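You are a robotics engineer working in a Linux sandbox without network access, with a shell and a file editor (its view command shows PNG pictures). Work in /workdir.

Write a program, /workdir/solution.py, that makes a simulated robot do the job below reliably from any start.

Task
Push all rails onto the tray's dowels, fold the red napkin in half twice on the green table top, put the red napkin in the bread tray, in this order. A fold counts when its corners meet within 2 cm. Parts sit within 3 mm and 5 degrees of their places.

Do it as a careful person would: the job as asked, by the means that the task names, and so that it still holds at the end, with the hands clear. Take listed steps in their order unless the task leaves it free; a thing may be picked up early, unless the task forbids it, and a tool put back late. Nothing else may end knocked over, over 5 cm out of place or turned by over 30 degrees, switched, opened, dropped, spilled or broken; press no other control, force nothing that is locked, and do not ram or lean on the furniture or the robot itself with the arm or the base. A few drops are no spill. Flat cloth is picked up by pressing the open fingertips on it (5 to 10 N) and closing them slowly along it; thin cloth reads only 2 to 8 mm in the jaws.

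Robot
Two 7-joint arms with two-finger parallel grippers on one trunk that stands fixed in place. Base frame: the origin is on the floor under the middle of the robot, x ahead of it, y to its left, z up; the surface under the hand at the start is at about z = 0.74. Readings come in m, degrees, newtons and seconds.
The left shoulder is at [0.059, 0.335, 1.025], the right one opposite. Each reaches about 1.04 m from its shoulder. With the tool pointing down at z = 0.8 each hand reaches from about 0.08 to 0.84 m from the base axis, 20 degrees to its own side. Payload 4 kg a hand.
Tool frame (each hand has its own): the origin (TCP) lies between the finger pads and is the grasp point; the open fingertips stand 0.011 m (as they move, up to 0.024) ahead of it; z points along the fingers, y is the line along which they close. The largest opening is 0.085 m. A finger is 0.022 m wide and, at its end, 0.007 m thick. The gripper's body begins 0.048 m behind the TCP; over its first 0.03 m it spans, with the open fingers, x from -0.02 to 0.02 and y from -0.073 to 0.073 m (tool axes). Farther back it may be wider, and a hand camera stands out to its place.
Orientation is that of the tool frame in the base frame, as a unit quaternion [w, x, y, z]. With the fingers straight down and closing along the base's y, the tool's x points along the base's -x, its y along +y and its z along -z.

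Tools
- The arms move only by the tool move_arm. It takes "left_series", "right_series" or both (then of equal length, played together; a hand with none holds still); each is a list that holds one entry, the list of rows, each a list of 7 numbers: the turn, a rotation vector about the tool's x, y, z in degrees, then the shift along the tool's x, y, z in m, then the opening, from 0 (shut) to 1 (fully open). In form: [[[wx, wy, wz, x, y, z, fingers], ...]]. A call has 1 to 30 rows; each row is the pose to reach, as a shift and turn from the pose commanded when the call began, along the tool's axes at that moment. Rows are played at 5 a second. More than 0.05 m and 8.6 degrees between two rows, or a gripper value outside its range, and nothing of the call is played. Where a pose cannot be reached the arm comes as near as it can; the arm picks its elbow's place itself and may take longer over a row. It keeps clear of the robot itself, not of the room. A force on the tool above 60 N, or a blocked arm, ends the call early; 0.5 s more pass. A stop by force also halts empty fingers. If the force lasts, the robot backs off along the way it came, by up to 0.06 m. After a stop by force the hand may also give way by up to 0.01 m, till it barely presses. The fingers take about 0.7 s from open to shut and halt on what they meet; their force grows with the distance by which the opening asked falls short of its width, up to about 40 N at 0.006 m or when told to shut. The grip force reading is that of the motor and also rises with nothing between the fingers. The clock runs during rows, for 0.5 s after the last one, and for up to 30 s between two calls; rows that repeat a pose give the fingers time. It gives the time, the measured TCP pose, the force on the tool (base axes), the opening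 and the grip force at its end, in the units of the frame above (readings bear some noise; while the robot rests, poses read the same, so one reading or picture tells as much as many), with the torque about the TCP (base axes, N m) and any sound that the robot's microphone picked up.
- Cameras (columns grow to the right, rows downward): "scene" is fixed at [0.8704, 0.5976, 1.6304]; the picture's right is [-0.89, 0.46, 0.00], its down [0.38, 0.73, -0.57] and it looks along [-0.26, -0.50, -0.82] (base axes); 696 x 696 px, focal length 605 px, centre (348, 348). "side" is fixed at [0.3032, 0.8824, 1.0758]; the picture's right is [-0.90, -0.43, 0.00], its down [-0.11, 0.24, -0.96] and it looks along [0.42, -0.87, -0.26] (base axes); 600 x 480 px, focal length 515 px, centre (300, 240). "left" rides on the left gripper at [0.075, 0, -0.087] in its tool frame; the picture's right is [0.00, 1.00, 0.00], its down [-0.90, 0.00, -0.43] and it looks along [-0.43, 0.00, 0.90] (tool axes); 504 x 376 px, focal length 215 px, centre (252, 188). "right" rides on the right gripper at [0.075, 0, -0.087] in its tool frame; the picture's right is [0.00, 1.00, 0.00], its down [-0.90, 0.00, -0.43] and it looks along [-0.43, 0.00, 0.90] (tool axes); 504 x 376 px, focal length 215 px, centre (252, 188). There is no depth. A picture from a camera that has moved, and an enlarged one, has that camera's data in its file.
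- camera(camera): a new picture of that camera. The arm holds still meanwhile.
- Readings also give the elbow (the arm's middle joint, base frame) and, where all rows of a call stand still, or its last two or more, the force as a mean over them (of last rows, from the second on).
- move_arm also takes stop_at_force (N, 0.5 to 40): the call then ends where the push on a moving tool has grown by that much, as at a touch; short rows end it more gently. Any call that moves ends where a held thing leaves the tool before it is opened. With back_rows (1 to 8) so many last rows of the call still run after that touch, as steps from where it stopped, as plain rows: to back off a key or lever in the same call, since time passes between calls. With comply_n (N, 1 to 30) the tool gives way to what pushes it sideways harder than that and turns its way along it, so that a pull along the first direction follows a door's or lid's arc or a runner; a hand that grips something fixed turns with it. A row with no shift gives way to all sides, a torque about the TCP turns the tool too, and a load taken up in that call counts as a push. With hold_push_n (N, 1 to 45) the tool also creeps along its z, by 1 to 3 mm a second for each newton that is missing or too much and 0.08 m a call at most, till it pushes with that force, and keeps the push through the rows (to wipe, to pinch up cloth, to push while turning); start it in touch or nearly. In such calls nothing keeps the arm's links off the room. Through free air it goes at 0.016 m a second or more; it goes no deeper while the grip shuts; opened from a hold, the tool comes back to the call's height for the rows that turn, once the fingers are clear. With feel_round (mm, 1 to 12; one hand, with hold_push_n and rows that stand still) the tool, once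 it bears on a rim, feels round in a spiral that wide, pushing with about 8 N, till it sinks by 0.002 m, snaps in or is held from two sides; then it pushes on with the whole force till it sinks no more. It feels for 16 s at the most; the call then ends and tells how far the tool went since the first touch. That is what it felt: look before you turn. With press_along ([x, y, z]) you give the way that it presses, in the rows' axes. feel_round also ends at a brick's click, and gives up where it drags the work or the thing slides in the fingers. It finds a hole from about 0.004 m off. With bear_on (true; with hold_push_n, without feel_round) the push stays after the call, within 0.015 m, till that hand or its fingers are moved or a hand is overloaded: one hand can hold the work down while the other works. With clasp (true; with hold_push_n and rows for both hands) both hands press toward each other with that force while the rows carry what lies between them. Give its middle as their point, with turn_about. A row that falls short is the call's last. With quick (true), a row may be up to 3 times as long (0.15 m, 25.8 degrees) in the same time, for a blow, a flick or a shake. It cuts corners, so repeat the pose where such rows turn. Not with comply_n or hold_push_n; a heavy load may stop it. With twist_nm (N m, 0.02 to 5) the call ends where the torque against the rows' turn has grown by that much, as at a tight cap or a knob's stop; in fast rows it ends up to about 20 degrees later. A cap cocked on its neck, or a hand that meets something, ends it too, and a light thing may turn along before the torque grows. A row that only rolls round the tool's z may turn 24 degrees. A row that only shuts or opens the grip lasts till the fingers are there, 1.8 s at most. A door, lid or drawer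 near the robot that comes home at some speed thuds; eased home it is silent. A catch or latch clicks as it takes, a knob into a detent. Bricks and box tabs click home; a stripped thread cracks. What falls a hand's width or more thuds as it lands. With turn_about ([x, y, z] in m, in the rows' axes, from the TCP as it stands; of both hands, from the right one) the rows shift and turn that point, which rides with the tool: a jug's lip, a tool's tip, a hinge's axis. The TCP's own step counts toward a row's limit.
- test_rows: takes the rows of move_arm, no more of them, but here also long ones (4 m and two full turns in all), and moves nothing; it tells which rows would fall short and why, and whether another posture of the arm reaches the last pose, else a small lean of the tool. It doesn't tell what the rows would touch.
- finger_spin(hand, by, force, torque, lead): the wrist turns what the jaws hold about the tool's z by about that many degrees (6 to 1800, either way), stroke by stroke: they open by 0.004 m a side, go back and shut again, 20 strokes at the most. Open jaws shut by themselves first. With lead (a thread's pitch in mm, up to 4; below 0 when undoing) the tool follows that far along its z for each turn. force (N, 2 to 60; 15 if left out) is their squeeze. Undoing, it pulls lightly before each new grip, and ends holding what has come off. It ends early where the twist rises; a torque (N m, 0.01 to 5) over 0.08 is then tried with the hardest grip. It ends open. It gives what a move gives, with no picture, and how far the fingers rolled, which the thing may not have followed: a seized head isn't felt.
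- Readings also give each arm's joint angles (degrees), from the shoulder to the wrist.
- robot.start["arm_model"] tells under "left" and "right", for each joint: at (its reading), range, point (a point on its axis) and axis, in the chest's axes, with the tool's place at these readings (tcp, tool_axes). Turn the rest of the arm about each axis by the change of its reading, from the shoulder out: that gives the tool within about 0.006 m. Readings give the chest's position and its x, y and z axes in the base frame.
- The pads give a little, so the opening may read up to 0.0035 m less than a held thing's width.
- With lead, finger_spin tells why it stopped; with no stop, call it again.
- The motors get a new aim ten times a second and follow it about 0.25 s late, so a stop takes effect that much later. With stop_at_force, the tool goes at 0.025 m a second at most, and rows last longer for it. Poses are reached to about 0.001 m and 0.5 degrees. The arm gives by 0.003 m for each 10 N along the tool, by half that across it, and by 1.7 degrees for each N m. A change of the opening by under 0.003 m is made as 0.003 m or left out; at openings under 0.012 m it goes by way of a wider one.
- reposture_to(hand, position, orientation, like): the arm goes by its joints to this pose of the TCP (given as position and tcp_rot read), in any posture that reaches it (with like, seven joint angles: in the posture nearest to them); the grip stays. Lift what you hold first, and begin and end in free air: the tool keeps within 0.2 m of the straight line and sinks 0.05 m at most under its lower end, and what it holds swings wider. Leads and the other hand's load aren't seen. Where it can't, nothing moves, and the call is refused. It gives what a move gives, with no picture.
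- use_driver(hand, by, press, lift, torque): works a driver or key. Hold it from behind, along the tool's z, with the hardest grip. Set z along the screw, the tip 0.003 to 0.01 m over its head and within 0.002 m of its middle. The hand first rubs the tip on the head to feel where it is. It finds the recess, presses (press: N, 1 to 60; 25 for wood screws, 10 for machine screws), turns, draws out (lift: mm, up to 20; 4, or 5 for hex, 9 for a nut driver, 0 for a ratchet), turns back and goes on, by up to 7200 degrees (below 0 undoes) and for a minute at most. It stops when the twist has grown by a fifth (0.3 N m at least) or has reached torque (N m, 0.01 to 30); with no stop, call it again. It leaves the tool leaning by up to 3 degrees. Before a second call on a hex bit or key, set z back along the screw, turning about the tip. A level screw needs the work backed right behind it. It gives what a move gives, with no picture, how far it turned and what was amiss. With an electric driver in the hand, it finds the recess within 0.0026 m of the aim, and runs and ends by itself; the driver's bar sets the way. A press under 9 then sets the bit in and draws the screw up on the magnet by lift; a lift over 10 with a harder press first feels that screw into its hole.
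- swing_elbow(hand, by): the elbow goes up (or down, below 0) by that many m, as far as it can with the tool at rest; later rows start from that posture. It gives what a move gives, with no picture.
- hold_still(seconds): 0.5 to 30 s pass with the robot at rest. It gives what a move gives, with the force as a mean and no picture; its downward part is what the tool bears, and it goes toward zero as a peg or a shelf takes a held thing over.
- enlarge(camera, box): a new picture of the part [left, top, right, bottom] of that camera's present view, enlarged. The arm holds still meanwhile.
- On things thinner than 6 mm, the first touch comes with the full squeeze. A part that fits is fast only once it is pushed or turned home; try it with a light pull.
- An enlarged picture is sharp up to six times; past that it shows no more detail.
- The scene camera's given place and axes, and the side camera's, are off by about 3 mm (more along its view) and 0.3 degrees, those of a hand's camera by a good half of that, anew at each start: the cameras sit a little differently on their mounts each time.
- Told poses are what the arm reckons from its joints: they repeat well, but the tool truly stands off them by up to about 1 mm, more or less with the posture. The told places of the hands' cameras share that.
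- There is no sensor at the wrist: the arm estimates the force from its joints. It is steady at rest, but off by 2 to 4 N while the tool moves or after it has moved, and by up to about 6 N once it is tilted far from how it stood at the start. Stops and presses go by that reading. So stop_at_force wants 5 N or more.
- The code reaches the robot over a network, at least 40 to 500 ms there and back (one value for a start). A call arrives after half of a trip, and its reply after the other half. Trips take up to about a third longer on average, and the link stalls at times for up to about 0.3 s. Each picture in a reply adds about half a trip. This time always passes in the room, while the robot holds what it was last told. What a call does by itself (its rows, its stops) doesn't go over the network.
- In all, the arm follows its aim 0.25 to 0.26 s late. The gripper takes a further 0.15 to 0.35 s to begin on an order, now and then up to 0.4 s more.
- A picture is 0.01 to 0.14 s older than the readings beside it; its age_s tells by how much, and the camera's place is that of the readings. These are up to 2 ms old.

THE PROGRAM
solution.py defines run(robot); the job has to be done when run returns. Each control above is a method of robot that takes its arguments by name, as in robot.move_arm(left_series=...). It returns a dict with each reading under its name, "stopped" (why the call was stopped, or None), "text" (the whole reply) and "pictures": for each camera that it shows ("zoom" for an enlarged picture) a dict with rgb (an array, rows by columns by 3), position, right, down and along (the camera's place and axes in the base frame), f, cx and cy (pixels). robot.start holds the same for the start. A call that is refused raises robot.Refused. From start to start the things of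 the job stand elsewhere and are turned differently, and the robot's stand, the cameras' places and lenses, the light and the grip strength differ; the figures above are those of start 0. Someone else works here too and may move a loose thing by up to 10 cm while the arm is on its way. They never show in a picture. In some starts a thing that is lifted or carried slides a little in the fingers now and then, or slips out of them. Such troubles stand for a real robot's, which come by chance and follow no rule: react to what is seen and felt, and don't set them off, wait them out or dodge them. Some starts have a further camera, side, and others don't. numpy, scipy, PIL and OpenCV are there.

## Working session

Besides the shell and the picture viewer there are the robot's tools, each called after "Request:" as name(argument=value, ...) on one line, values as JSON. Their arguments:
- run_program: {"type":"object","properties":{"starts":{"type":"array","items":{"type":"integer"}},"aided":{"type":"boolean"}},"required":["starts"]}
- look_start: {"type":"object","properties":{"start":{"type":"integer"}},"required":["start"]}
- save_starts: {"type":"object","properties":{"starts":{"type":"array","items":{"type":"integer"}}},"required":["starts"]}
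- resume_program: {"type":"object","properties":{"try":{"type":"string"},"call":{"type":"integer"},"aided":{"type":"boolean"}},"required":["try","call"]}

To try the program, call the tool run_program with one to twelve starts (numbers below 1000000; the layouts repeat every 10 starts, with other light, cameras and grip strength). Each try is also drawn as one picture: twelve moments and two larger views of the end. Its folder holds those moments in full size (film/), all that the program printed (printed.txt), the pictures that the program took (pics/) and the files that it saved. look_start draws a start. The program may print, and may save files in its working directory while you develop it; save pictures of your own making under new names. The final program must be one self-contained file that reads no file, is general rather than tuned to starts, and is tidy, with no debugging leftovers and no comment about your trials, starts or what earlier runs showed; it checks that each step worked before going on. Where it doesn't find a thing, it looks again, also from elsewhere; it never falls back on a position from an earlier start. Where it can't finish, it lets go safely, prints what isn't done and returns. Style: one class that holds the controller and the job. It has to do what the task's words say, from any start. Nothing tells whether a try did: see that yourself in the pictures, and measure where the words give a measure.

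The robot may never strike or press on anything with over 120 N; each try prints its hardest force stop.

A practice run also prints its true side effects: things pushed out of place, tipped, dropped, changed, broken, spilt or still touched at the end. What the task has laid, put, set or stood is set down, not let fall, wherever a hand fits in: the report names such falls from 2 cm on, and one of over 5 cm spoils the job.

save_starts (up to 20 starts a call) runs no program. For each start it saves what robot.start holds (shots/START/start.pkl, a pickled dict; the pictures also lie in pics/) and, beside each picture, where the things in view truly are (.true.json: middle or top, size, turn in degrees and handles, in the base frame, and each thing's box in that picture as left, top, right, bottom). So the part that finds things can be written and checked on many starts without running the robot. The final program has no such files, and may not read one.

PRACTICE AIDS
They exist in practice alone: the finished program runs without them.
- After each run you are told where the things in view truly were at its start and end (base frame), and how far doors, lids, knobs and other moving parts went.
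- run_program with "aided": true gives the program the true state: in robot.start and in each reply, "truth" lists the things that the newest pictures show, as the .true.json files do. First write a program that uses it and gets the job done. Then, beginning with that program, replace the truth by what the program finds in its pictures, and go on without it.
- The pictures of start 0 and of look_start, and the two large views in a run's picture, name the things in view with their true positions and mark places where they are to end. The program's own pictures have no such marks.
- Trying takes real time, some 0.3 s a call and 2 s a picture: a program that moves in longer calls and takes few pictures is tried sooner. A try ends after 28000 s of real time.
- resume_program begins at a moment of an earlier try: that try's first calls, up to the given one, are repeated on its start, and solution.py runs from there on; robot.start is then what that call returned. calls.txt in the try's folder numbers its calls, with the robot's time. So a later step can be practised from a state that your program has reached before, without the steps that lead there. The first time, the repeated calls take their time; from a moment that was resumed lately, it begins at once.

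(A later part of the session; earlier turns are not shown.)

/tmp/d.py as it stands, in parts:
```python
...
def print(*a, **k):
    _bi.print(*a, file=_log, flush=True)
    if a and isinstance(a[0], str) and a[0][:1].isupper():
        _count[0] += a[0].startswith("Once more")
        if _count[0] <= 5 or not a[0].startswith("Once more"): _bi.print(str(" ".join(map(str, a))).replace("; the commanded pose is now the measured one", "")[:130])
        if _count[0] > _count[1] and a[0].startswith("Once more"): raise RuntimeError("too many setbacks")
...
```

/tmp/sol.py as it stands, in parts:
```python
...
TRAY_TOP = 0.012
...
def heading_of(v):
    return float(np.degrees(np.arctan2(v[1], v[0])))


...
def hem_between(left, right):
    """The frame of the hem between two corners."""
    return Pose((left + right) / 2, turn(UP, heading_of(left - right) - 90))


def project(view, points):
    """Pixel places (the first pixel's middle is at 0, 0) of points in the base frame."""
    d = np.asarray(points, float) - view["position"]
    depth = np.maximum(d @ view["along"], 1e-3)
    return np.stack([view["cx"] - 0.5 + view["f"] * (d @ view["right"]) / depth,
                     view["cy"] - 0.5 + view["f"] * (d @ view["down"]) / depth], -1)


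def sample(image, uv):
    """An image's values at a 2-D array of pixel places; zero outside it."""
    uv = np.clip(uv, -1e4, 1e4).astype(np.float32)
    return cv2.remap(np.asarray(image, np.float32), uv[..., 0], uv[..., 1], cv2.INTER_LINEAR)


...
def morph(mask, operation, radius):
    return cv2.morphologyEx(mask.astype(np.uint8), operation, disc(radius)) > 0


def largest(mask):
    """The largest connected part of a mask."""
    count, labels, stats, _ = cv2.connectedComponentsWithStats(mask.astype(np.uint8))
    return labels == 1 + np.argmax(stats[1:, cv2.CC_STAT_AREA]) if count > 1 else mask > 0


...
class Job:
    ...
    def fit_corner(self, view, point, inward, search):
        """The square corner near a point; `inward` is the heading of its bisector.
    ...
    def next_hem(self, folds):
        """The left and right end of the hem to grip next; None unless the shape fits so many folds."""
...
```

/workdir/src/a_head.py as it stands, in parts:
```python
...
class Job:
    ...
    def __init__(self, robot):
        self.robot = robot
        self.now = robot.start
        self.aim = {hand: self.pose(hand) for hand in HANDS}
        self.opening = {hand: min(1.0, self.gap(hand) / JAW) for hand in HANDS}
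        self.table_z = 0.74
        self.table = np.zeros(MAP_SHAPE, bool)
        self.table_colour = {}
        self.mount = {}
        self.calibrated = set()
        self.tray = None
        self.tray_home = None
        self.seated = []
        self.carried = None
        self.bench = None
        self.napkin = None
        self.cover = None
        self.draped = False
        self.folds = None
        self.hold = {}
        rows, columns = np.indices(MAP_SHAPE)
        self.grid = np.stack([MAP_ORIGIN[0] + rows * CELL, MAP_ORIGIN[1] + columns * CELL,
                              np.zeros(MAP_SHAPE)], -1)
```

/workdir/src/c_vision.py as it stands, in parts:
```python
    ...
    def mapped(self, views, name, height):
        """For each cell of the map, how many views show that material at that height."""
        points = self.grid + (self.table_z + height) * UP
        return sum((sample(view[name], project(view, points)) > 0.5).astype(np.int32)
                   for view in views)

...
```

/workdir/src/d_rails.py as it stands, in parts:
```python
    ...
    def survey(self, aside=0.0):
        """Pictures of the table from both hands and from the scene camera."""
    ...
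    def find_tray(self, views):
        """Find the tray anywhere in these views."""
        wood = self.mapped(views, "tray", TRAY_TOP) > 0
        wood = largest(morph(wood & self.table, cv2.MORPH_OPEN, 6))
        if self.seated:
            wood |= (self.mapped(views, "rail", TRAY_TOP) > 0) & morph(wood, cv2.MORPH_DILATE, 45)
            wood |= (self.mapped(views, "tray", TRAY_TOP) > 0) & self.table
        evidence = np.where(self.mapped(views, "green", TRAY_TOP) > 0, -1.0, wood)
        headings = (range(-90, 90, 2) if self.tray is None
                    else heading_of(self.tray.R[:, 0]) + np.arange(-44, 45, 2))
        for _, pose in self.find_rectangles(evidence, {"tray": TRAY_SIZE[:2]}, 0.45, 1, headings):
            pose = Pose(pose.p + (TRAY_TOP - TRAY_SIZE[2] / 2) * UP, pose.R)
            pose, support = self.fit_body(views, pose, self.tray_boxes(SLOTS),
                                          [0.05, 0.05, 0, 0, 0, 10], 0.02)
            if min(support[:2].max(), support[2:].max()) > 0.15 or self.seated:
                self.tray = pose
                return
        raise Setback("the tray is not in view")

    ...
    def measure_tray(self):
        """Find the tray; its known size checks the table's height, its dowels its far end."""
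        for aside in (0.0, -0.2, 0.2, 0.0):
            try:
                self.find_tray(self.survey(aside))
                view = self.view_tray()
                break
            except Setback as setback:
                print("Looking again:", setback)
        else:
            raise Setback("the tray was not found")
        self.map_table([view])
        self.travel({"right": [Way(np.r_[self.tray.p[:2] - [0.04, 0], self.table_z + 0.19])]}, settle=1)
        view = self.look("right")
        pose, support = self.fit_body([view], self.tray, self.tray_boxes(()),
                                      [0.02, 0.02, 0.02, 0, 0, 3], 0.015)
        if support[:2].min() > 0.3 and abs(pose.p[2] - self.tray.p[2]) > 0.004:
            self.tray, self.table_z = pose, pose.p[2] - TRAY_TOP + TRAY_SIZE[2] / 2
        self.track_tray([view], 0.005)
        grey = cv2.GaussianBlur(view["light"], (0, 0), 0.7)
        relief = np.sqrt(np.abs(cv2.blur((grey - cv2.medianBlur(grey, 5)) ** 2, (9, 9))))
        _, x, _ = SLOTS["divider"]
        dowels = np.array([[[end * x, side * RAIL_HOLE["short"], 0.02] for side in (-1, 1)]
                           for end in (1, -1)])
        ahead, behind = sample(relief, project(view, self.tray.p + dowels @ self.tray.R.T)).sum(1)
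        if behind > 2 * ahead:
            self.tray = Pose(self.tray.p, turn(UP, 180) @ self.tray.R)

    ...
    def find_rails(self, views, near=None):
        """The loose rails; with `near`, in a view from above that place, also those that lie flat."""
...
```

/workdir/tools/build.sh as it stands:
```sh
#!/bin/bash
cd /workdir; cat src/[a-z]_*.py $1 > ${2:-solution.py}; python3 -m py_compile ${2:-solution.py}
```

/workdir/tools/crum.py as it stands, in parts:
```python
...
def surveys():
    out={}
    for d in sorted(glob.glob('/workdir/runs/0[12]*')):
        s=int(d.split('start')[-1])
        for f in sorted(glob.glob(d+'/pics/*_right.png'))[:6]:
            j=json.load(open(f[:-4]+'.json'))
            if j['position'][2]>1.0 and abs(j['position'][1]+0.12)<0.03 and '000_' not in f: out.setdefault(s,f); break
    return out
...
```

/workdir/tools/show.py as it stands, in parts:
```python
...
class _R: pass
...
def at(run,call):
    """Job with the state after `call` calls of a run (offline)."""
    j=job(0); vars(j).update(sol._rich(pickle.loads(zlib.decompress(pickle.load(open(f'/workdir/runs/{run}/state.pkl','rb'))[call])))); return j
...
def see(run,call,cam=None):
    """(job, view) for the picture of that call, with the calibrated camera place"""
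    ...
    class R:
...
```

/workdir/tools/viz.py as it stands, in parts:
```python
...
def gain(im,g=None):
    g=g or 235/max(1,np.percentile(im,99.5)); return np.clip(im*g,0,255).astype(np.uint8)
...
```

```bash
cd /workdir && python3 - <<'EOF'
p='src/d_rails.py'; s=open(p).read()
old=s[s.index("        wood = self.mapped(views, \"tray\", TRAY_TOP) > 0\n"):s.index("        headings = (range(-90")]
new='''        tray, rail, green = (self.mapped(views, name, TRAY_TOP) > 0 for name in ("tray", "rail", "green"))
        wood = largest(morph(tray & self.table, cv2.MORPH_OPEN, 6))
        if self.seated:
            wood = (tray | rail) & self.table & morph(wood, cv2.MORPH_DILATE, 50)
        evidence = np.where(green, -1.0, wood)
'''
s=s.replace(old,new)
s=s.replace('''            try:
                self.find_tray(self.survey(aside))
''','''            try:
                self.tray = None
                self.find_tray(self.survey(aside))
''')
open(p,'w').write(s)
EOF
tools/log.sh 056_start64 48 200; cat tools/hems.py; python3 tools/hems.py $(ls runs | grep '^05[26]') 2>&1 | tail -90 | cut -c1-170
```

```text
> drag (P([0.4935 0.0015 0.74  ]|[0.9 0.  0. ]), 0.0350)  [call 296 t=569]
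Once more: the hem did not stand out evenly
< view_napkin = view [call 303 cpu 0.1]
   sides [0.238 0.318] fill 0.94 folds 0
   napkin [[703,156,752],[688,-148,756],[512,-163,741],[522,160,741]] open 0.68 pairs [177 181 304 323 350 371]
> drag (P([ 0.5205 -0.001   0.74  ]|[-1.6  0.   0. ]), -0.0130)  [call 303 t=582]
< view_napkin = view [call 310 cpu 0.1]
   sides [0.266 0.318] fill 0.96 folds 0
   napkin [[706,158,752],[689,-148,756],[489,-159,727],[490,160,730]] open 0.78 pairs [202 217 306 319 367 384]
> drag (P([ 0.493 -0.001  0.74 ]|[0.4 0.  0. ]), 0.0350)  [call 310 t=595]
Once more: the hem did not stand out evenly
< view_napkin = view [call 317 cpu 0.1]
   sides [0.2348 0.3234] fill 0.94 folds 0
   napkin [[706,157,752],[689,-147,756],[512,-159,741],[527,164,741]] open 0.68 pairs [178 179 304 323 350 370]
> drag (P([0.5243 0.001  0.74  ]|[-2.5  0.   0. ]), -0.0160)  [call 317 t=610]
< view_napkin = view [call 324 cpu 0.1]
   sides [0.264 0.316] fill 0.97 folds 0
   napkin [[704,158,752],[689,-148,756],[490,-159,723],[488,162,728]] open 0.78 pairs [202 217 306 321 370 383]
> drag (P([0.494  0.0005 0.74  ]|[0.7 0.  0. ]), 0.0350)  [call 324 t=624]
Once more: the hem did not stand out evenly
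< view_napkin = view [call 331 cpu 0.1]
   sides [0.2362 0.3201] fill 0.94 folds 0
   napkin [[703,157,752],[689,-148,756],[514,-163,741],[522,161,741]] open 0.69 pairs [176 181 305 324 351 371]
Crash ise RuntimeError("dev limit on " + name)
                        ^^^^^^^^^^^^^^^^^^^^^^^^^^^^^^^^^^^^^^^^^^
RuntimeError: dev limit on drag

Traceback (most recent call last):
  File "solution.py", line 1724, in run
    _main(job)
    ~~~~~^^^^^
  File "solution.py", line 1730, in _main
    job.run()
    ~~~~~~~^^
  File "solution.py", line 1598, in run
    steps[0][1]()
    ~~~~~~~~~~~^^
  File "solution.py", line 1567, in fold_and_place_napkin
    self.work_hem(view, self.next_hem(self.folds), failures)
    ~~~~~~~~~~~~~^^^^^^^^^^^^^^^^^^^^^^^^^^^^^^^^^^^^^^^^^^^
  File "solution.py", line 1546, in work_hem
    self.drag(hem, -overhang)
    ~~~~~~~~~^^^^^^^^^^^^^^^^
  File "solution.py", line 1657, in g
    if _left[name] < 0: raise RuntimeError("dev limit on " + name)
                        ^^^^^^^^^^^^^^^^^^^^^^^^^^^^^^^^^^^^^^^^^^
RuntimeError: dev limit on drag
END call 332 t 640.0
import re,glob,ast,sys,numpy as np
for run in sorted(sum((glob.glob(f'/workdir/runs/{a}*') for a in sys.argv[1:]),[])):
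    L=open(run+'/log.txt').read().split('\n'); t=None; pend=None; folds=None
    print(run.split('/')[-1], [l.strip() for l in L if 'bench P' in l], [re.sub(r' +',' ',l)[:50] for l in L if 'mount right' in l], re.findall(r'table_z (\S+)','\n'.join(L))[-1:])
    for i,l in enumerate(L):
        m=re.search(r'sides .* folds (\w+)',l)
        if m:
            t=re.search(r'napkin (\[\[.*\]\])',L[i+1]); t=np.array(ast.literal_eval(t[1])) if t else None
            if pend and t is not None:
                print(pend,'->',[(int(a),int(c)) for a,b,c in sorted(t[t[:,0]<510].tolist(),key=lambda p:-p[1])],end=' '); 
                n=next((x for x in L[i:i+6] if x.startswith('> ')),''); print(n[:40]); pend=None
        m=re.match(r'> drag \(P\(\[(.*?)\]\|\[(.*?)\]\), -0',l)
        if m and t is not None:
            p=np.array(m[1].split(),float); near=t[t[:,0]<t[:,0].min()+30]
            pend='   hem %.1f yaw %5.1f true %s'%(p[0]*1000,float(m[2].split()[0]),[int(a) for a,b,c in sorted(near.tolist(),key=lambda p:-p[1])])
052_start40 ['bench P([0.4974 0.     0.74  ]|[-0.3  0.   0. ])'] [" mount right [ 75.828 0.1059 -83.7671] {'left', 'r"] ['0.7400']
   hem 605.5 yaw   1.6 true [603, 608] -> [(483, 734), (483, 726)] > fold (P([0.4815 0.0005 0.74  ]|[-0.2  
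   hem 533.7 yaw   4.7 true [528, 528] -> [(479, 729), (478, 731)] > fold (P([ 0.4779 -0.0016  0.74  ]|[1.8
   hem 562.2 yaw  -3.7 true [578, 575, 570, 573] -> [(488, 740), (485, 743), (480, 743), (484, 740)] > put_in_tray (P([0.478 0.001 0.74 ]|[-0
052_start41 ['bench P([0.499 0.    0.74 ]|[0. 0. 0.])'] [" mount right [ 77.0654 -1.6 -88.3585] {'left', 'ri"] ['0.7400']
   hem 631.0 yaw   8.3 true [609] -> [(482, 730), (483, 730)] > fold (P([ 0.482 -0.002  0.74 ]|[0.7 0.
   hem 533.9 yaw   3.4 true [530, 531] -> [(481, 732), (481, 737)] > fold (P([ 0.4819 -0.0018  0.74  ]|[2. 
   hem 554.5 yaw  -2.4 true [564, 564, 559, 560] -> [(488, 739), (488, 740), (483, 739), (485, 741)] > put_in_tray (P([0.4802 0.0022 0.74  ]|
052_start42 ['bench P([0.4995 0.     0.74  ]|[-0.2  0.   0. ])'] [" mount right [ 73.6269 -0.3067 -85.5695] {'right'}"] ['0.7400']
   hem 596.4 yaw   7.8 true [575] -> [(482, 735), (482, 731)] > fold (P([ 0.4825 -0.001   0.74  ]|[0.2
   hem 536.2 yaw   3.7 true [531, 529] -> [(482, 737), (481, 734)] > fold (P([ 0.482  -0.0001  0.74  ]|[0.4
   hem 558.8 yaw  -2.6 true [566, 566, 561, 561] -> [(486, 737), (485, 741), (481, 742), (480, 741)] > put_in_tray (P([0.4795 0.001  0.74  ]|
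052_start44 ['bench P([0.5  0.   0.74]|[-0.1  0.   0. ])'] [" mount right [ 73.2273 0.4101 -87.315 ] {'left', '"] ['0.7400']
   hem 612.0 yaw   0.7 true [606, 611] -> [(481, 730), (495, 720)] > drag (P([0.4875 0.     0.74  ]|[1.3 0.
   hem 525.9 yaw  -1.3 true [527, 519] -> [(481, 731), (499, 716)] > drag (P([0.489  0.0025 0.74  ]|[1.8 0.
   hem 521.1 yaw  -1.2 true [529, 514] -> [(487, 736), (495, 717)] > drag (P([0.4909 0.0053 0.74  ]|[0.3 0.
   hem 523.0 yaw  -2.9 true [530, 512] -> [(483, 735), (492, 721)] > drag (P([0.489 0.003 0.74 ]|[1.1 0.  0
   hem 520.8 yaw  -1.5 true [528, 515] -> [(485, 736), (491, 723)] > drag (P([0.4902 0.0033 0.74  ]|[0.8 0.
052_start45 ['bench P([0.5  0.   0.74]|[0. 0. 0.])'] [" mount right [ 74.3413 0. -89.5342] {'right'}"] ['0.7400']
   hem 627.1 yaw   4.1 true [617, 635] -> [(482, 734), (483, 728)] > fold (P([ 0.4829 -0.0006  0.74  ]|[0.6
   hem 537.5 yaw   6.8 true [530, 526] -> [(481, 735), (477, 734)] > fold (P([ 0.4813 -0.0018  0.74  ]|[2.4
   hem 569.8 yaw  -7.6 true [586, 581, 586, 580] -> [(487, 737), (487, 741), (482, 743), (480, 742)] > put_in_tray (P([0.4807 0.0014 0.74  ]|
052_start46 ['bench P([0.4993 0.     0.74  ]|[-0.5  0.   0. ])'] [" mount right [ 74.794 0.3139 -88.1915] {'left', 'r"] ['0.7400']
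   hem 620.0 yaw   3.2 true [610, 627] -> [(482, 734), (483, 726)] > fold (P([0.4825 0.0005 0.74  ]|[-0.2  
   hem 535.7 yaw   2.8 true [531, 528] -> [(480, 736), (478, 735)] > fold (P([ 0.4813 -0.0006  0.74  ]|[0.7
   hem 566.1 yaw  -7.3 true [580, 575, 575, 575] -> [(486, 737), (480, 742), (480, 741), (481, 739)] > put_in_tray (P([0.4783 0.0011 0.74  ]|
052_start47 ['bench P([0.5001 0.     0.74  ]|[-0.1  0.   0. ])'] [" mount right [ 74.3527 1.3043 -89.0146] {'right'}"] ['0.7400']
   hem 611.2 yaw   4.5 true [599, 622] -> [(483, 731), (482, 732)] > fold (P([ 0.4825 -0.0005  0.74  ]|[-0.
   hem 535.3 yaw   4.8 true [530, 527] -> [(479, 734), (478, 732)] > fold (P([ 0.4827 -0.0034  0.74  ]|[2.5
   hem 559.3 yaw  -3.9 true [570, 569, 565, 564] -> [(487, 737), (486, 740), (482, 741), (481, 740)] > put_in_tray (P([0.4811 0.0004 0.74  ]|
052_start48 ['bench P([0.499 0.    0.74 ]|[-0.3  0.   0. ])'] [" mount right [ 73.5984 1.1793 -85.6651] {'left', '"] ['0.7400']
   hem 616.4 yaw   4.8 true [603, 627] -> [(482, 735), (483, 725)] > fold (P([ 0.4825 -0.0025  0.74  ]|[0.9
   hem 534.8 yaw   4.2 true [531, 529] -> [(481, 737), (479, 735)] > fold (P([ 0.4828 -0.0017  0.74  ]|[1.6
   hem 563.4 yaw  -8.9 true [584, 582, 575, 575] -> [(488, 738), (486, 740), (480, 741), (480, 740)] > put_in_tray (P([0.4793 0.0023 0.74  ]|
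056_start52 ['bench P([0.5002 0.     0.74  ]|[-0.4  0.   0. ])'] [" mount right [ 72.8661 0.1 -86.5616] {'right'}"] ['0.7400']
   hem 611.7 yaw  -0.5 true [613, 609] -> [(485, 737), (485, 734)] > fold (P([ 0.4848 -0.0001  0.74  ]|[-0.
   hem 536.8 yaw   3.8 true [529, 531] -> [(479, 734), (479, 737)] > fold (P([ 0.4815 -0.0014  0.74  ]|[1.6
   hem 570.3 yaw  -7.7 true [586, 580, 581, 578] -> [(488, 737), (482, 743), (483, 742), (480, 743)] > put_in_tray (P([0.4805 0.0024 0.74  ]|
056_start53 ['bench P([0.5017 0.     0.74  ]|[-0.1  0.   0. ])'] [" mount right [ 74.3648 0.4 -89.14 ] {'right'}"] ['0.7400']
   hem 634.8 yaw   8.2 true [611] -> [(486, 738), (484, 734)] > fold (P([0.4865 0.0005 0.74  ]|[-0.2  
   hem 538.1 yaw  14.4 true [515, 522] -> [(474, 723), (478, 731)] > drag (P([ 0.4828 -0.0087  0.74  ]|[5.8
   hem 535.3 yaw   5.8 true [524, 531] -> [(482, 736), (488, 740)] > fold (P([ 0.4885 -0.0004  0.74  ]|[1.5
   hem 548.9 yaw  -1.8 true [560, 558, 549, 554] -> [(495, 742), (493, 741), (483, 740), (488, 742)] > put_in_tray (P([ 0.4845 -0.0005  0.74 
056_start54 ['bench P([0.4996 0.     0.74  ]|[-0.1  0.   0. ])'] [" mount right [ 74.7909 -1.1046 -85.3774] {'left', "] ['0.7400']
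   hem 640.5 yaw  11.3 true [610] -> [(484, 736), (481, 731)] > fold (P([ 0.4818 -0.0013  0.74  ]|[0.2
   hem 533.3 yaw  10.3 true [518, 520] -> [(486, 717), (478, 723)] > fold (P([ 0.4813 -0.0046  0.74  ]|[2.5
   hem 563.3 yaw  -5.4 true [580, 579, 573, 574] -> [(490, 740), (488, 741), (482, 746), (485, 736)] > put_in_tray (P([0.4815 0.     0.74  ]|
056_start55 ['bench P([0.4995 0.     0.74  ]|[0. 0. 0.])'] [" mount right [ 75.393 -2.2139 -86.2875] {'right'}"] ['0.7400']
   hem 617.7 yaw   2.5 true [611, 622] -> [(484, 737), (483, 732)] > fold (P([0.4843 0.0009 0.74  ]|[0. 0. 
   hem 543.7 yaw   8.4 true [531, 529] -> [(477, 729), (476, 726)] > fold (P([ 0.4813 -0.0016  0.74  ]|[2.9
   hem 578.6 yaw  -9.9 true [594, 590] -> [(491, 740), (488, 742)] > drag (P([0.4828 0.0048 0.74  ]|[-4.9  
   hem 534.6 yaw  -3.8 true [542, 539] -> [(487, 736), (483, 740)] > drag (P([0.4801 0.0054 0.74  ]|[-2.9  
   hem 536.4 yaw  -2.5 true [541, 537] -> [(489, 739), (486, 742)] > fold (P([0.4844 0.0008 0.74  ]|[-1.4  
   hem 556.7 yaw  -2.8 true [568, 564, 561, 558] -> [(488, 737), (485, 736), (481, 737), (478, 739)] > put_in_tray (P([0.4787 0.0006 0.74  ]|
056_start56 ['bench P([0.4989 0.     0.74  ]|[-0.3  0.   0. ])'] [" mount right [ 73.8873 1.0946 -86.7478] {'left', '"] ['0.7400']
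   hem 615.6 yaw   3.0 true [609, 624] -> [(485, 737), (484, 734)] > fold (P([ 0.4838 -0.0013  0.74  ]|[0.3
   hem 535.3 yaw   4.9 true [528, 530] -> [(477, 735), (479, 737)] > fold (P([ 0.4812 -0.0026  0.74  ]|[1.8
   hem 566.3 yaw  -6.3 true [582, 581, 575, 576] -> [(488, 739), (487, 739), (481, 742), (482, 743)] > put_in_tray (P([0.4793 0.0017 0.74  ]|
056_start57 ['bench P([0.4983 0.     0.74  ]|[-0.3  0.   0. ])'] [" mount right [ 74.9054 0.6046 -85.5221] {'left', '"] ['0.7400']
   hem 611.1 yaw   3.3 true [602, 620] -> [(486, 733), (483, 735)] > fold (P([0.4835 0.     0.74  ]|[-0.5  
   hem 534.0 yaw   4.6 true [531, 525] -> [(482, 737), (481, 728)] > fold (P([ 0.4793 -0.0015  0.74  ]|[0.9
   hem 555.8 yaw  -3.6 true [567, 562, 565, 567] -> [(487, 737), (482, 737), (485, 743), (487, 738)] > put_in_tray (P([0.4796 0.0005 0.74  ]|
056_start58 ['bench P([0.4986 0.     0.74  ]|[-0.2  0.   0. ])'] [" mount right [ 74.6604 0.508 -83.5878] {'right'}"] ['0.7400']
   hem 611.6 yaw   3.8 true [603, 623] -> [(486, 738), (485, 735)] > fold (P([ 0.484  -0.0005  0.74  ]|[0. 
   hem 534.7 yaw   3.4 true [530, 532] -> [(479, 735), (481, 738)] > fold (P([ 0.4804 -0.0013  0.74  ]|[1.4
   hem 554.4 yaw  -4.0 true [567, 561, 562, 564] -> [(487, 736), (481, 740), (481, 742), (484, 739)] > put_in_tray (P([0.4781 0.0006 0.74  ]|
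056_start59 ['bench P([0.5  0.   0.74]|[-0.4  0.   0. ])'] [" mount right [ 75.9266 1.9143 -87.1364] {'right'}"] ['0.7400']
   hem 611.4 yaw   3.8 true [600, 622] -> [(488, 734), (484, 735)] > fold (P([ 0.4852 -0.0012  0.74  ]|[-0.
   hem 537.8 yaw   5.3 true [530, 527] -> [(480, 731), (483, 725)] > fold (P([ 0.4841 -0.0022  0.74  ]|[0.8
   hem 559.3 yaw  -6.7 true [579, 571, 569, 573] -> [(492, 741), (484, 740), (482, 741), (486, 740)] > put_in_tray (P([ 0.4801 -0.0008  0.74 
056_start64 ['bench P([0.5  0.   0.74]|[-0.1  0.   0. ])'] [" mount right [ 74.2861 0.3772 -87.0051] {'right'}"] ['0.7400']
   hem 618.1 yaw   0.6 true [614, 617] -> [(488, 728), (489, 727)] > drag (P([ 0.4945 -0.002   0.74  ]|[1.2
   hem 522.2 yaw  -0.6 true [525, 514] -> [(492, 731), (488, 726)] > drag (P([0.494 0.001 0.74 ]|[-0.4  0. 
   hem 521.7 yaw  -2.6 true [528, 508] -> [(489, 729), (490, 723)] > drag (P([0.4945 0.001  0.74  ]|[0.2 0.
   hem 519.8 yaw  -1.7 true [522, 510] -> [(490, 730), (489, 726)] > drag (P([ 0.493  -0.0015  0.74  ]|[0.7
   hem 524.5 yaw  -2.1 true [527, 512] -> [(488, 727), (496, 717)] > drag (P([0.4935 0.0015 0.74  ]|[0.9 0.
   hem 520.5 yaw  -1.6 true [522, 512] -> [(490, 730), (489, 727)] > drag (P([ 0.493 -0.001  0.74 ]|[0.4 0.
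   hem 524.3 yaw  -2.5 true [527, 512] -> [(488, 728), (490, 723)] > drag (P([0.494  0.0005 0.74  ]|[0.7 0.
056_start69 ['bench P([0.5  0.   0.74]|[-0.4  0.   0. ])'] [" mount right [ 74.8113 -0.1813 -88.7906] {'right'}"] ['0.7400']
   hem 594.3 yaw   4.3 true [583, 605] -> [(488, 733), (483, 735)] > fold (P([0.4848 0.0013 0.74  ]|[-0.5  
   hem 537.6 yaw   4.2 true [533, 532] -> [(485, 734), (482, 739)] > fold (P([ 0.4816 -0.0001  0.74  ]|[0.8
   hem 567.4 yaw  -5.0 true [582, 578, 579, 576] -> [(488, 738), (484, 739), (486, 741), (483, 741)] > put_in_tray (P([0.4807 0.0008 0.74  ]|
056_start74 [] [" mount right [ 75.874 -0.6124 -89.6015] {'left', '"] ['0.7400']
056_start84 ['bench P([0.4995 0.     0.74  ]|[-0.1  0.   0. ])'] [" mount right [ 74.7251 0.9982 -85.6432] {'right'}"] ['0.7400']
   hem 626.5 yaw   2.7 true [618, 632] -> [(485, 738), (491, 728)] > drag (P([ 0.4895 -0.      0.74  ]|[1.6
   hem 529.4 yaw  -1.7 true [534, 523] -> [(490, 739), (491, 725)] > fold (P([0.4905 0.005  0.74  ]|[0.5 0.
   hem 535.1 yaw   8.3 true [528, 522] -> [(483, 739), (478, 737)] > fold (P([ 0.4849 -0.0025  0.74  ]|[2.4
   hem 549.4 yaw  -2.8 true [560, 561, 557, 553] -> [(490, 740), (490, 741), (486, 743), (482, 743)] > put_in_tray (P([0.4829 0.002  0.74  ]|
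```

```bash
cd /workdir && tools/build.sh "" /tmp/sol.py && grep -n "drag\|view_napkin\|napkin \[\|sides\|spread\|drape" runs/056_start64/log.txt | sed -n 1,32p | cut -c1-170; cat > /tmp/t1.py <<'EOF'
import sys; sys.path.insert(0,'/workdir/tools')
from show import *
run='056_start64'
ims=[]
for c in (233,240,317,324):
    j,v=see(run,c)
    x,y=np.meshgrid(np.arange(0.8,0.45,-0.0007),np.arange(0.24,-0.24,-0.0007),indexing='ij')
    P=np.stack([x,y,np.full_like(x,0.742)],-1)
    im=sample(viz.gain(v['rgb']),project(v,P)).astype(np.uint8)
    for xx in (0.5,0.52): im[int((0.8-xx)/0.0007),::4]=(255,255,0)
    ims.append(im)
cv2.imwrite('/tmp/m.png',np.vstack([np.hstack(ims[:2]),np.hstack(ims[2:])])[...,::-1])
EOF
python3 /tmp/t1.py
```

```text
57:      [43] row 3 (right hand): it sank and bears again, or is held from two sides ['the right tool went since the first touch: [-0.0008, 0.0003, -0.0229]']
188:      [131] row 3 (right hand): it sank and bears again, or is held from two sides ['the right tool went since the first touch: [-0.0002, 0.0, -0.0228]']
237:      [164] row 3 (right hand): it sank and bears again, or is held from two sides ['the right tool went since the first touch: [-0.0002, -0.0001, -0.0231]']
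263:< view_napkin = view [call 178 cpu 0.3]
264:   sides [0.212 0.232] fill 0.75 folds None
265:   napkin [[674,-182,741],[724,-252,760],[641,-310,741],[537,-122,742]] open 0.36 pairs [ 88 103 132 149 214 228]
267:> drape (view)  [call 178 t=298]
269:< drape = False [call 178 cpu 0.1]
270:> spread (view, 0)  [call 178 t=298]
275:! spread: the napkin is no longer where it was seen [call 183]
277:< view_napkin = view [call 186 cpu 0.1]
278:   sides [0.2104 0.2351] fill 0.74 folds None
279:   napkin [[674,-182,741],[724,-253,759],[641,-310,741],[537,-122,743]] open 0.36 pairs [ 88 102 132 149 214 228]
281:> drape (view)  [call 186 t=316]
283:< drape = False [call 186 cpu 0.1]
284:> spread (view, 1)  [call 186 t=316]
293:< view_napkin = view [call 205 cpu 0.1]
294:   sides [0.2635 0.2775] fill 0.93 folds None
295:   napkin [[619,115,741],[655,-98,741],[804,-131,744],[826,120,757]] open 0.65 pairs [152 207 216 252 277 307]
297:> drape (view)  [call 205 t=371]
301:< drape = True [call 211 cpu 0.2]
302:< view_napkin = view [call 213 cpu 0.1]
303:   sides [0.2666 0.3184] fill 0.85 folds None
304:   napkin [[571,177,742],[533,-79,741],[709,-135,742],[774,157,752]] open 0.7 pairs [184 204 258 299 337 341]
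307:> spread (view, 0)  [call 213 t=394]
316:< view_napkin = view [call 233 cpu 0.1]
317:   sides [0.2699 0.3199] fill 0.96 folds None
318:   napkin [[834,153,752],[826,-151,758],[617,-171,741],[614,151,741]] open 0.79 pairs [210 220 304 322 369 390]
321:> drag (P([ 0.6181 -0.01    0.74  ]|[0.6 0.  0. ]), -0.0160)  [call 233 t=445]
324:< view_napkin = view [call 240 cpu 0.1]
325:   sides [0.266 0.318] fill 0.96 folds 0
326:   napkin [[704,160,752],[693,-146,757],[489,-160,727],[488,160,728]] open 0.79 pairs [206 217 306 320 369 386]
```

View /tmp/m.png

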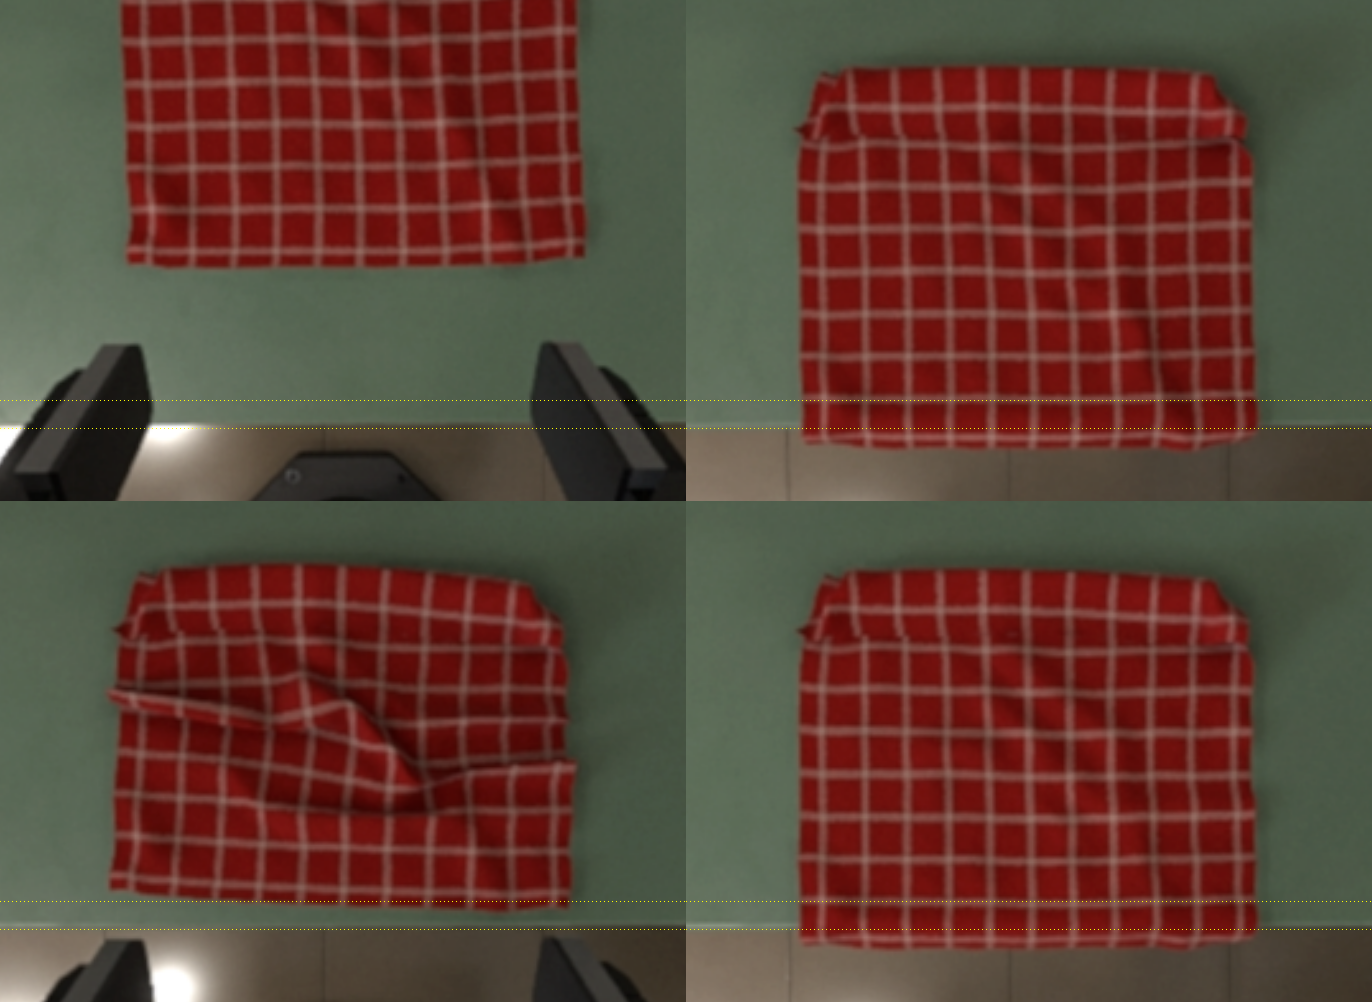

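```bash
cd /workdir && cat > /tmp/t1.py <<'EOF'
import sys; sys.path.insert(0,'/workdir/tools')
from show import *
import ast
out={0:[],1:[],2:[]}
for run in sorted(os.listdir('/workdir/runs')):
    if not re.match('05[26]',run) or run.endswith('74'): continue
    L=open(f'/workdir/runs/{run}/log.txt').read().split('\n'); pend=None
    for i,l in enumerate(L):
        m=re.match(r'> drag \(P.*\), (-0\S+)\)',l)
        if m: pend=float(m[1])
        m=re.match(r'< view_napkin = view \[call (\d+)',l)
        if m and pend:
            c=int(m[1]); _,v=see(run,c); j=at(run,c); ends=j.next_hem(j.folds)
            if ends is None: pend=None; continue
            o=hem_between(*ends); h=heading_of(o.R[:,0])
            cs=np.array([[*j.fit_corner(v,e,h-45*s,0.012).p[:2],0.74] for e,s in zip(ends,(1,-1))])
            B=lambda P: (np.array(P)-j.bench.p)@j.bench.R*1000
            t=np.array(ast.literal_eval(re.search(r'napkin (\[\[.*\]\])',L[i+2])[1]))
            out[j.folds].append('%s %d want %.0f rect %s h %.1f y %.0f | corners %s h %.1f y %.0f w %.0f| true %s'%(run[4:],c,pend*1000,B(ends)[:,0].round(),h-heading_of(j.bench.R[:,0]),B(ends)[:,1].mean(),B(cs)[:,0].round(),heading_of(hem_between(*cs).R[:,0])-heading_of(j.bench.R[:,0]),B(cs)[:,1].mean(),np.ptp(B(cs)[:,1]),[(int(a-500),int(z-740)) for a,b,z in sorted(t[t[:,0]<510].tolist(),key=lambda p:-p[1])]))
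            pend=None
for k in out: print(k); print('\n'.join(out[k]))
EOF
python3 /tmp/t1.py
```

```text
0
start40 214 want -19 rect [-16. -14.] h 0.3 y -4 | corners [-16. -14.] h 0.3 y -1 w 315| true [(-17, -6), (-17, -14)]
start41 221 want -19 rect [-19. -19.] h -0.0 y -4 | corners [-21. -16.] h 0.9 y -3 w 313| true [(-18, -10), (-17, -10)]
start42 261 want -19 rect [-18. -17.] h 0.2 y -2 | corners [-17. -16.] h 0.2 y -0 w 314| true [(-18, -5), (-18, -9)]
start44 230 want -19 rect [-16. -16.] h 0.1 y -0 | corners [-16.  -8.] h 1.6 y 1 w 314| true [(-19, -10), (-5, -20)]
start44 244 want -19 rect [-16. -16.] h 0.1 y 4 | corners [-16.  -5.] h 2.1 y 3 w 316| true [(-19, -9), (-1, -24)]
start44 258 want -19 rect [-12. -17.] h -0.8 y 5 | corners [-10.  -7.] h 0.6 y 5 w 317| true [(-13, -4), (-5, -23)]
start44 272 want -19 rect [-14. -14.] h 0.1 y 2 | corners [-13.  -8.] h 1.0 y 3 w 317| true [(-17, -5), (-8, -19)]
start44 286 want -19 rect [-12. -17.] h -0.9 y 5 | corners [-11.  -6.] h 0.9 y 5 w 320| true [(-15, -4), (-9, -17)]
start45 215 want -19 rect [-20. -23.] h -0.7 y -0 | corners [-18. -14.] h 0.6 y -2 w 314| true [(-18, -6), (-17, -12)]
start46 314 want -19 rect [-17. -19.] h -0.4 y -1 | corners [-17. -16.] h 0.2 y 0 w 314| true [(-18, -6), (-17, -14)]
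start47 212 want -19 rect [-20. -20.] h 0.1 y -5 | corners [-17. -19.] h -0.3 y 0 w 315| true [(-17, -9), (-18, -8)]
start48 327 want -19 rect [-18. -16.] h 0.3 y -3 | corners [-19. -13.] h 1.0 y -1 w 314| true [(-18, -5), (-17, -15)]
start52 241 want -16 rect [-15. -18.] h -0.4 y -0 | corners [-15. -14.] h 0.3 y -0 w 317| true [(-15, -3), (-15, -6)]
start53 256 want -16 rect [-16. -15.] h 0.1 y -5 | corners [-14. -13.] h 0.1 y 0 w 313| true [(-14, -2), (-16, -6)]
start54 241 want -16 rect [-18. -24.] h -1.1 y -0 | corners [-19. -17.] h 0.3 y -1 w 313| true [(-16, -4), (-19, -9)]
start55 227 want -16 rect [-15. -18.] h -0.5 y 0 | corners [-14. -14.] h 0.0 y -0 w 314| true [(-16, -3), (-17, -8)]
start56 329 want -16 rect [-16. -17.] h -0.3 y -2 | corners [-16. -13.] h 0.4 y 0 w 316| true [(-15, -3), (-16, -6)]
start57 318 want -16 rect [-17. -15.] h 0.3 y -6 | corners [-14. -16.] h -0.4 y 1 w 314| true [(-14, -7), (-17, -5)]
start58 216 want -16 rect [-15. -14.] h 0.2 y -3 | corners [-14. -13.] h 0.2 y -0 w 316| true [(-14, -2), (-15, -5)]
start59 204 want -16 rect [-15. -17.] h -0.4 y 0 | corners [-12. -14.] h -0.4 y -2 w 314| true [(-12, -6), (-16, -5)]
start64 240 want -16 rect [-16. -16.] h 0.1 y 1 | corners [-8. -1.] h 1.4 y -2 w 322| true [(-12, -12), (-11, -13)]
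start64 254 want -13 rect [-16. -16.] h 0.1 y 1 | corners [-4. -5.] h -0.1 y 1 w 323| true [(-8, -9), (-12, -14)]
start64 268 want -16 rect [-14. -14.] h 0.1 y -0 | corners [-5. -4.] h 0.3 y 1 w 322| true [(-11, -11), (-10, -17)]
start64 282 want -13 rect [-16. -16.] h 0.1 y -0 | corners [-7. -3.] h 0.8 y -1 w 322| true [(-10, -10), (-11, -14)]
start64 296 want -16 rect [-14. -14.] h 0.1 y 2 | corners [-6. -3.] h 0.7 y 2 w 320| true [(-12, -13), (-4, -23)]
start64 310 want -13 rect [-16. -16.] h 0.1 y 1 | corners [-7. -4.] h 0.7 y -2 w 319| true [(-10, -10), (-11, -13)]
start64 324 want -16 rect [-14. -14.] h 0.1 y 2 | corners [-7. -3.] h 0.8 y -0 w 322| true [(-12, -12), (-10, -17)]
start69 200 want -16 rect [-15. -16.] h -0.2 y -0 | corners [-15. -15.] h -0.0 y 1 w 317| true [(-12, -7), (-17, -5)]
start84 288 want -16 rect [-18. -17.] h 0.1 y -1 | corners [-15.  -5.] h 1.7 y -1 w 319| true [(-15, -2), (-9, -12)]
start84 302 want -13 rect [-18. -17.] h 0.1 y 5 | corners [-11.  -7.] h 0.7 y 5 w 321| true [(-10, -1), (-9, -15)]
1
start40 248 want -19 rect [-28. -16.] h 4.6 y -4 | corners [-22. -17.] h 2.1 y -2 w 155| true [(-21, -11), (-22, -9)]
start41 261 want -19 rect [-25. -14.] h 3.7 y -4 | corners [-20. -14.] h 2.0 y -2 w 161| true [(-19, -8), (-19, -3)]
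start42 295 want -19 rect [-24. -17.] h 2.7 y -3 | corners [-18. -17.] h 0.6 y 1 w 158| true [(-18, -3), (-19, -6)]
start45 249 want -19 rect [-25. -13.] h 4.2 y -3 | corners [-20. -13.] h 2.4 y -3 w 160| true [(-19, -5), (-23, -6)]
start46 348 want -19 rect [-21. -14.] h 2.3 y -1 | corners [-20. -16.] h 1.2 y -1 w 159| true [(-20, -4), (-22, -5)]
start47 246 want -19 rect [-29. -14.] h 5.4 y -6 | corners [-22. -15.] h 2.6 y -3 w 159| true [(-21, -6), (-22, -8)]
start48 361 want -19 rect [-23. -13.] h 3.6 y -3 | corners [-19. -13.] h 2.2 y -1 w 160| true [(-19, -3), (-21, -5)]
start52 275 want -18 rect [-24. -15.] h 3.4 y -3 | corners [-20. -15.] h 2.0 y -2 w 156| true [(-21, -6), (-21, -3)]
start53 290 want -18 rect [-38.  -8.] h 10.6 y -12 | corners [-25.  -8.] h 6.2 y -9 w 154| true [(-26, -17), (-22, -9)]
start53 302 want -15 rect [-22.  -9.] h 4.8 y -3 | corners [-14.  -9.] h 1.9 y -1 w 159| true [(-18, -4), (-12, 0)]
start54 275 want -18 rect [-36. -14.] h 7.8 y -8 | corners [-22. -15.] h 2.6 y -6 w 155| true [(-14, -23), (-22, -17)]
start55 261 want -18 rect [-31. -12.] h 6.7 y -6 | corners [-21. -13.] h 2.9 y -3 w 159| true [(-23, -11), (-24, -14)]
start55 289 want -15 rect [-10. -30.] h -6.9 y 4 | corners [ -9. -23.] h -5.0 y 5 w 157| true [(-9, 0), (-12, 2)]
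start55 301 want -18 rect [-15. -27.] h -4.2 y 3 | corners [-14. -21.] h -2.6 y 4 w 157| true [(-13, -4), (-17, 0)]
start55 313 want -15 rect [-13. -20.] h -2.4 y -1 | corners [-13. -16.] h -1.1 y 1 w 158| true [(-11, -1), (-14, 2)]
start56 364 want -18 rect [-27. -14.] h 4.6 y -6 | corners [-21. -15.] h 2.1 y -2 w 156| true [(-23, -5), (-21, -3)]
start57 352 want -18 rect [-27. -15.] h 4.1 y -3 | corners [-20. -17.] h 0.9 y -0 w 159| true [(-18, -3), (-19, -12)]
start58 251 want -18 rect [-23. -14.] h 3.4 y -2 | corners [-19. -16.] h 1.2 y -0 w 158| true [(-21, -5), (-19, -2)]
start59 238 want -18 rect [-27. -14.] h 4.7 y -5 | corners [-16. -13.] h 1.2 y -3 w 159| true [(-20, -9), (-17, -15)]
start69 234 want -18 rect [-25. -15.] h 3.7 y -3 | corners [-20. -17.] h 1.2 y -1 w 158| true [(-15, -6), (-18, -1)]
start84 336 want -15 rect [-23. -10.] h 4.6 y -3 | corners [-18. -12.] h 2.2 y -3 w 158| true [(-17, -1), (-22, -3)]
2
start40 276 want -19 rect [-20. -19.] h 0.3 y -1 | corners [-19. -18.] h 0.3 y -0 w 160| true [(-12, 0), (-15, 3), (-20, 3), (-16, 0)]
start41 289 want -19 rect [-17. -24.] h -2.6 y 3 | corners [-19. -20.] h -0.5 y 1 w 162| true [(-12, -1), (-12, 0), (-17, -1), (-15, 1)]
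start42 323 want -19 rect [-20. -19.] h 0.2 y -0 | corners [-20. -19.] h 0.2 y 1 w 164| true [(-14, -3), (-15, 1), (-19, 2), (-20, 1)]
start45 278 want -19 rect [-19. -22.] h -1.0 y 0 | corners [-17. -20.] h -1.0 y -0 w 161| true [(-13, -3), (-13, 1), (-18, 3), (-20, 2)]
start46 377 want -19 rect [-18. -21.] h -1.1 y 1 | corners [-20. -22.] h -0.8 y 1 w 161| true [(-14, -3), (-20, 2), (-20, 1), (-19, -1)]
start47 274 want -19 rect [-18. -21.] h -1.0 y 1 | corners [-21. -20.] h 0.4 y -0 w 164| true [(-13, -3), (-14, 0), (-18, 1), (-19, 0)]
start48 390 want -19 rect [-19. -22.] h -1.1 y 1 | corners [-18. -19.] h -0.4 y 3 w 167| true [(-12, -2), (-14, 0), (-20, 1), (-20, 0)]
start52 303 want -20 rect [-18. -25.] h -2.5 y 2 | corners [-18. -21.] h -1.2 y 2 w 163| true [(-12, -3), (-18, 3), (-17, 2), (-20, 3)]
start53 330 want -17 rect [-16. -16.] h 0.1 y -1 | corners [-15. -16.] h -0.3 y -1 w 163| true [(-5, 2), (-7, 1), (-17, 0), (-12, 2)]
start54 303 want -20 rect [-18. -17.] h 0.1 y -2 | corners [-20. -18.] h 0.5 y -0 w 160| true [(-10, 0), (-12, 1), (-18, 6), (-15, -4)]
start55 347 want -20 rect [-19. -22.] h -1.0 y -1 | corners [-19. -21.] h -0.7 y 0 w 161| true [(-12, -3), (-15, -4), (-19, -3), (-22, -1)]
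start56 393 want -20 rect [-17. -22.] h -1.6 y 1 | corners [-18. -20.] h -0.6 y 3 w 161| true [(-12, -1), (-13, -1), (-19, 2), (-18, 3)]
start57 380 want -20 rect [-18. -20.] h -0.9 y -0 | corners [-18. -20.] h -0.9 y 1 w 160| true [(-13, -3), (-18, -3), (-15, 3), (-13, -2)]
start58 279 want -20 rect [-19. -21.] h -0.8 y 3 | corners [-19. -19.] h -0.1 y 1 w 160| true [(-13, -4), (-19, 0), (-19, 2), (-16, -1)]
start59 266 want -20 rect [-18. -20.] h -0.7 y -0 | corners [-17. -19.] h -0.7 y -1 w 161| true [(-8, 1), (-16, 0), (-18, 1), (-14, 0)]
start69 262 want -20 rect [-16. -20.] h -1.4 y 2 | corners [-19. -21.] h -0.7 y 1 w 164| true [(-12, -2), (-16, -1), (-14, 1), (-17, 1)]
start84 364 want -17 rect [-15. -19.] h -1.2 y 0 | corners [-15. -20.] h -1.5 y 2 w 163| true [(-10, 0), (-10, 1), (-14, 3), (-18, 3)]
```

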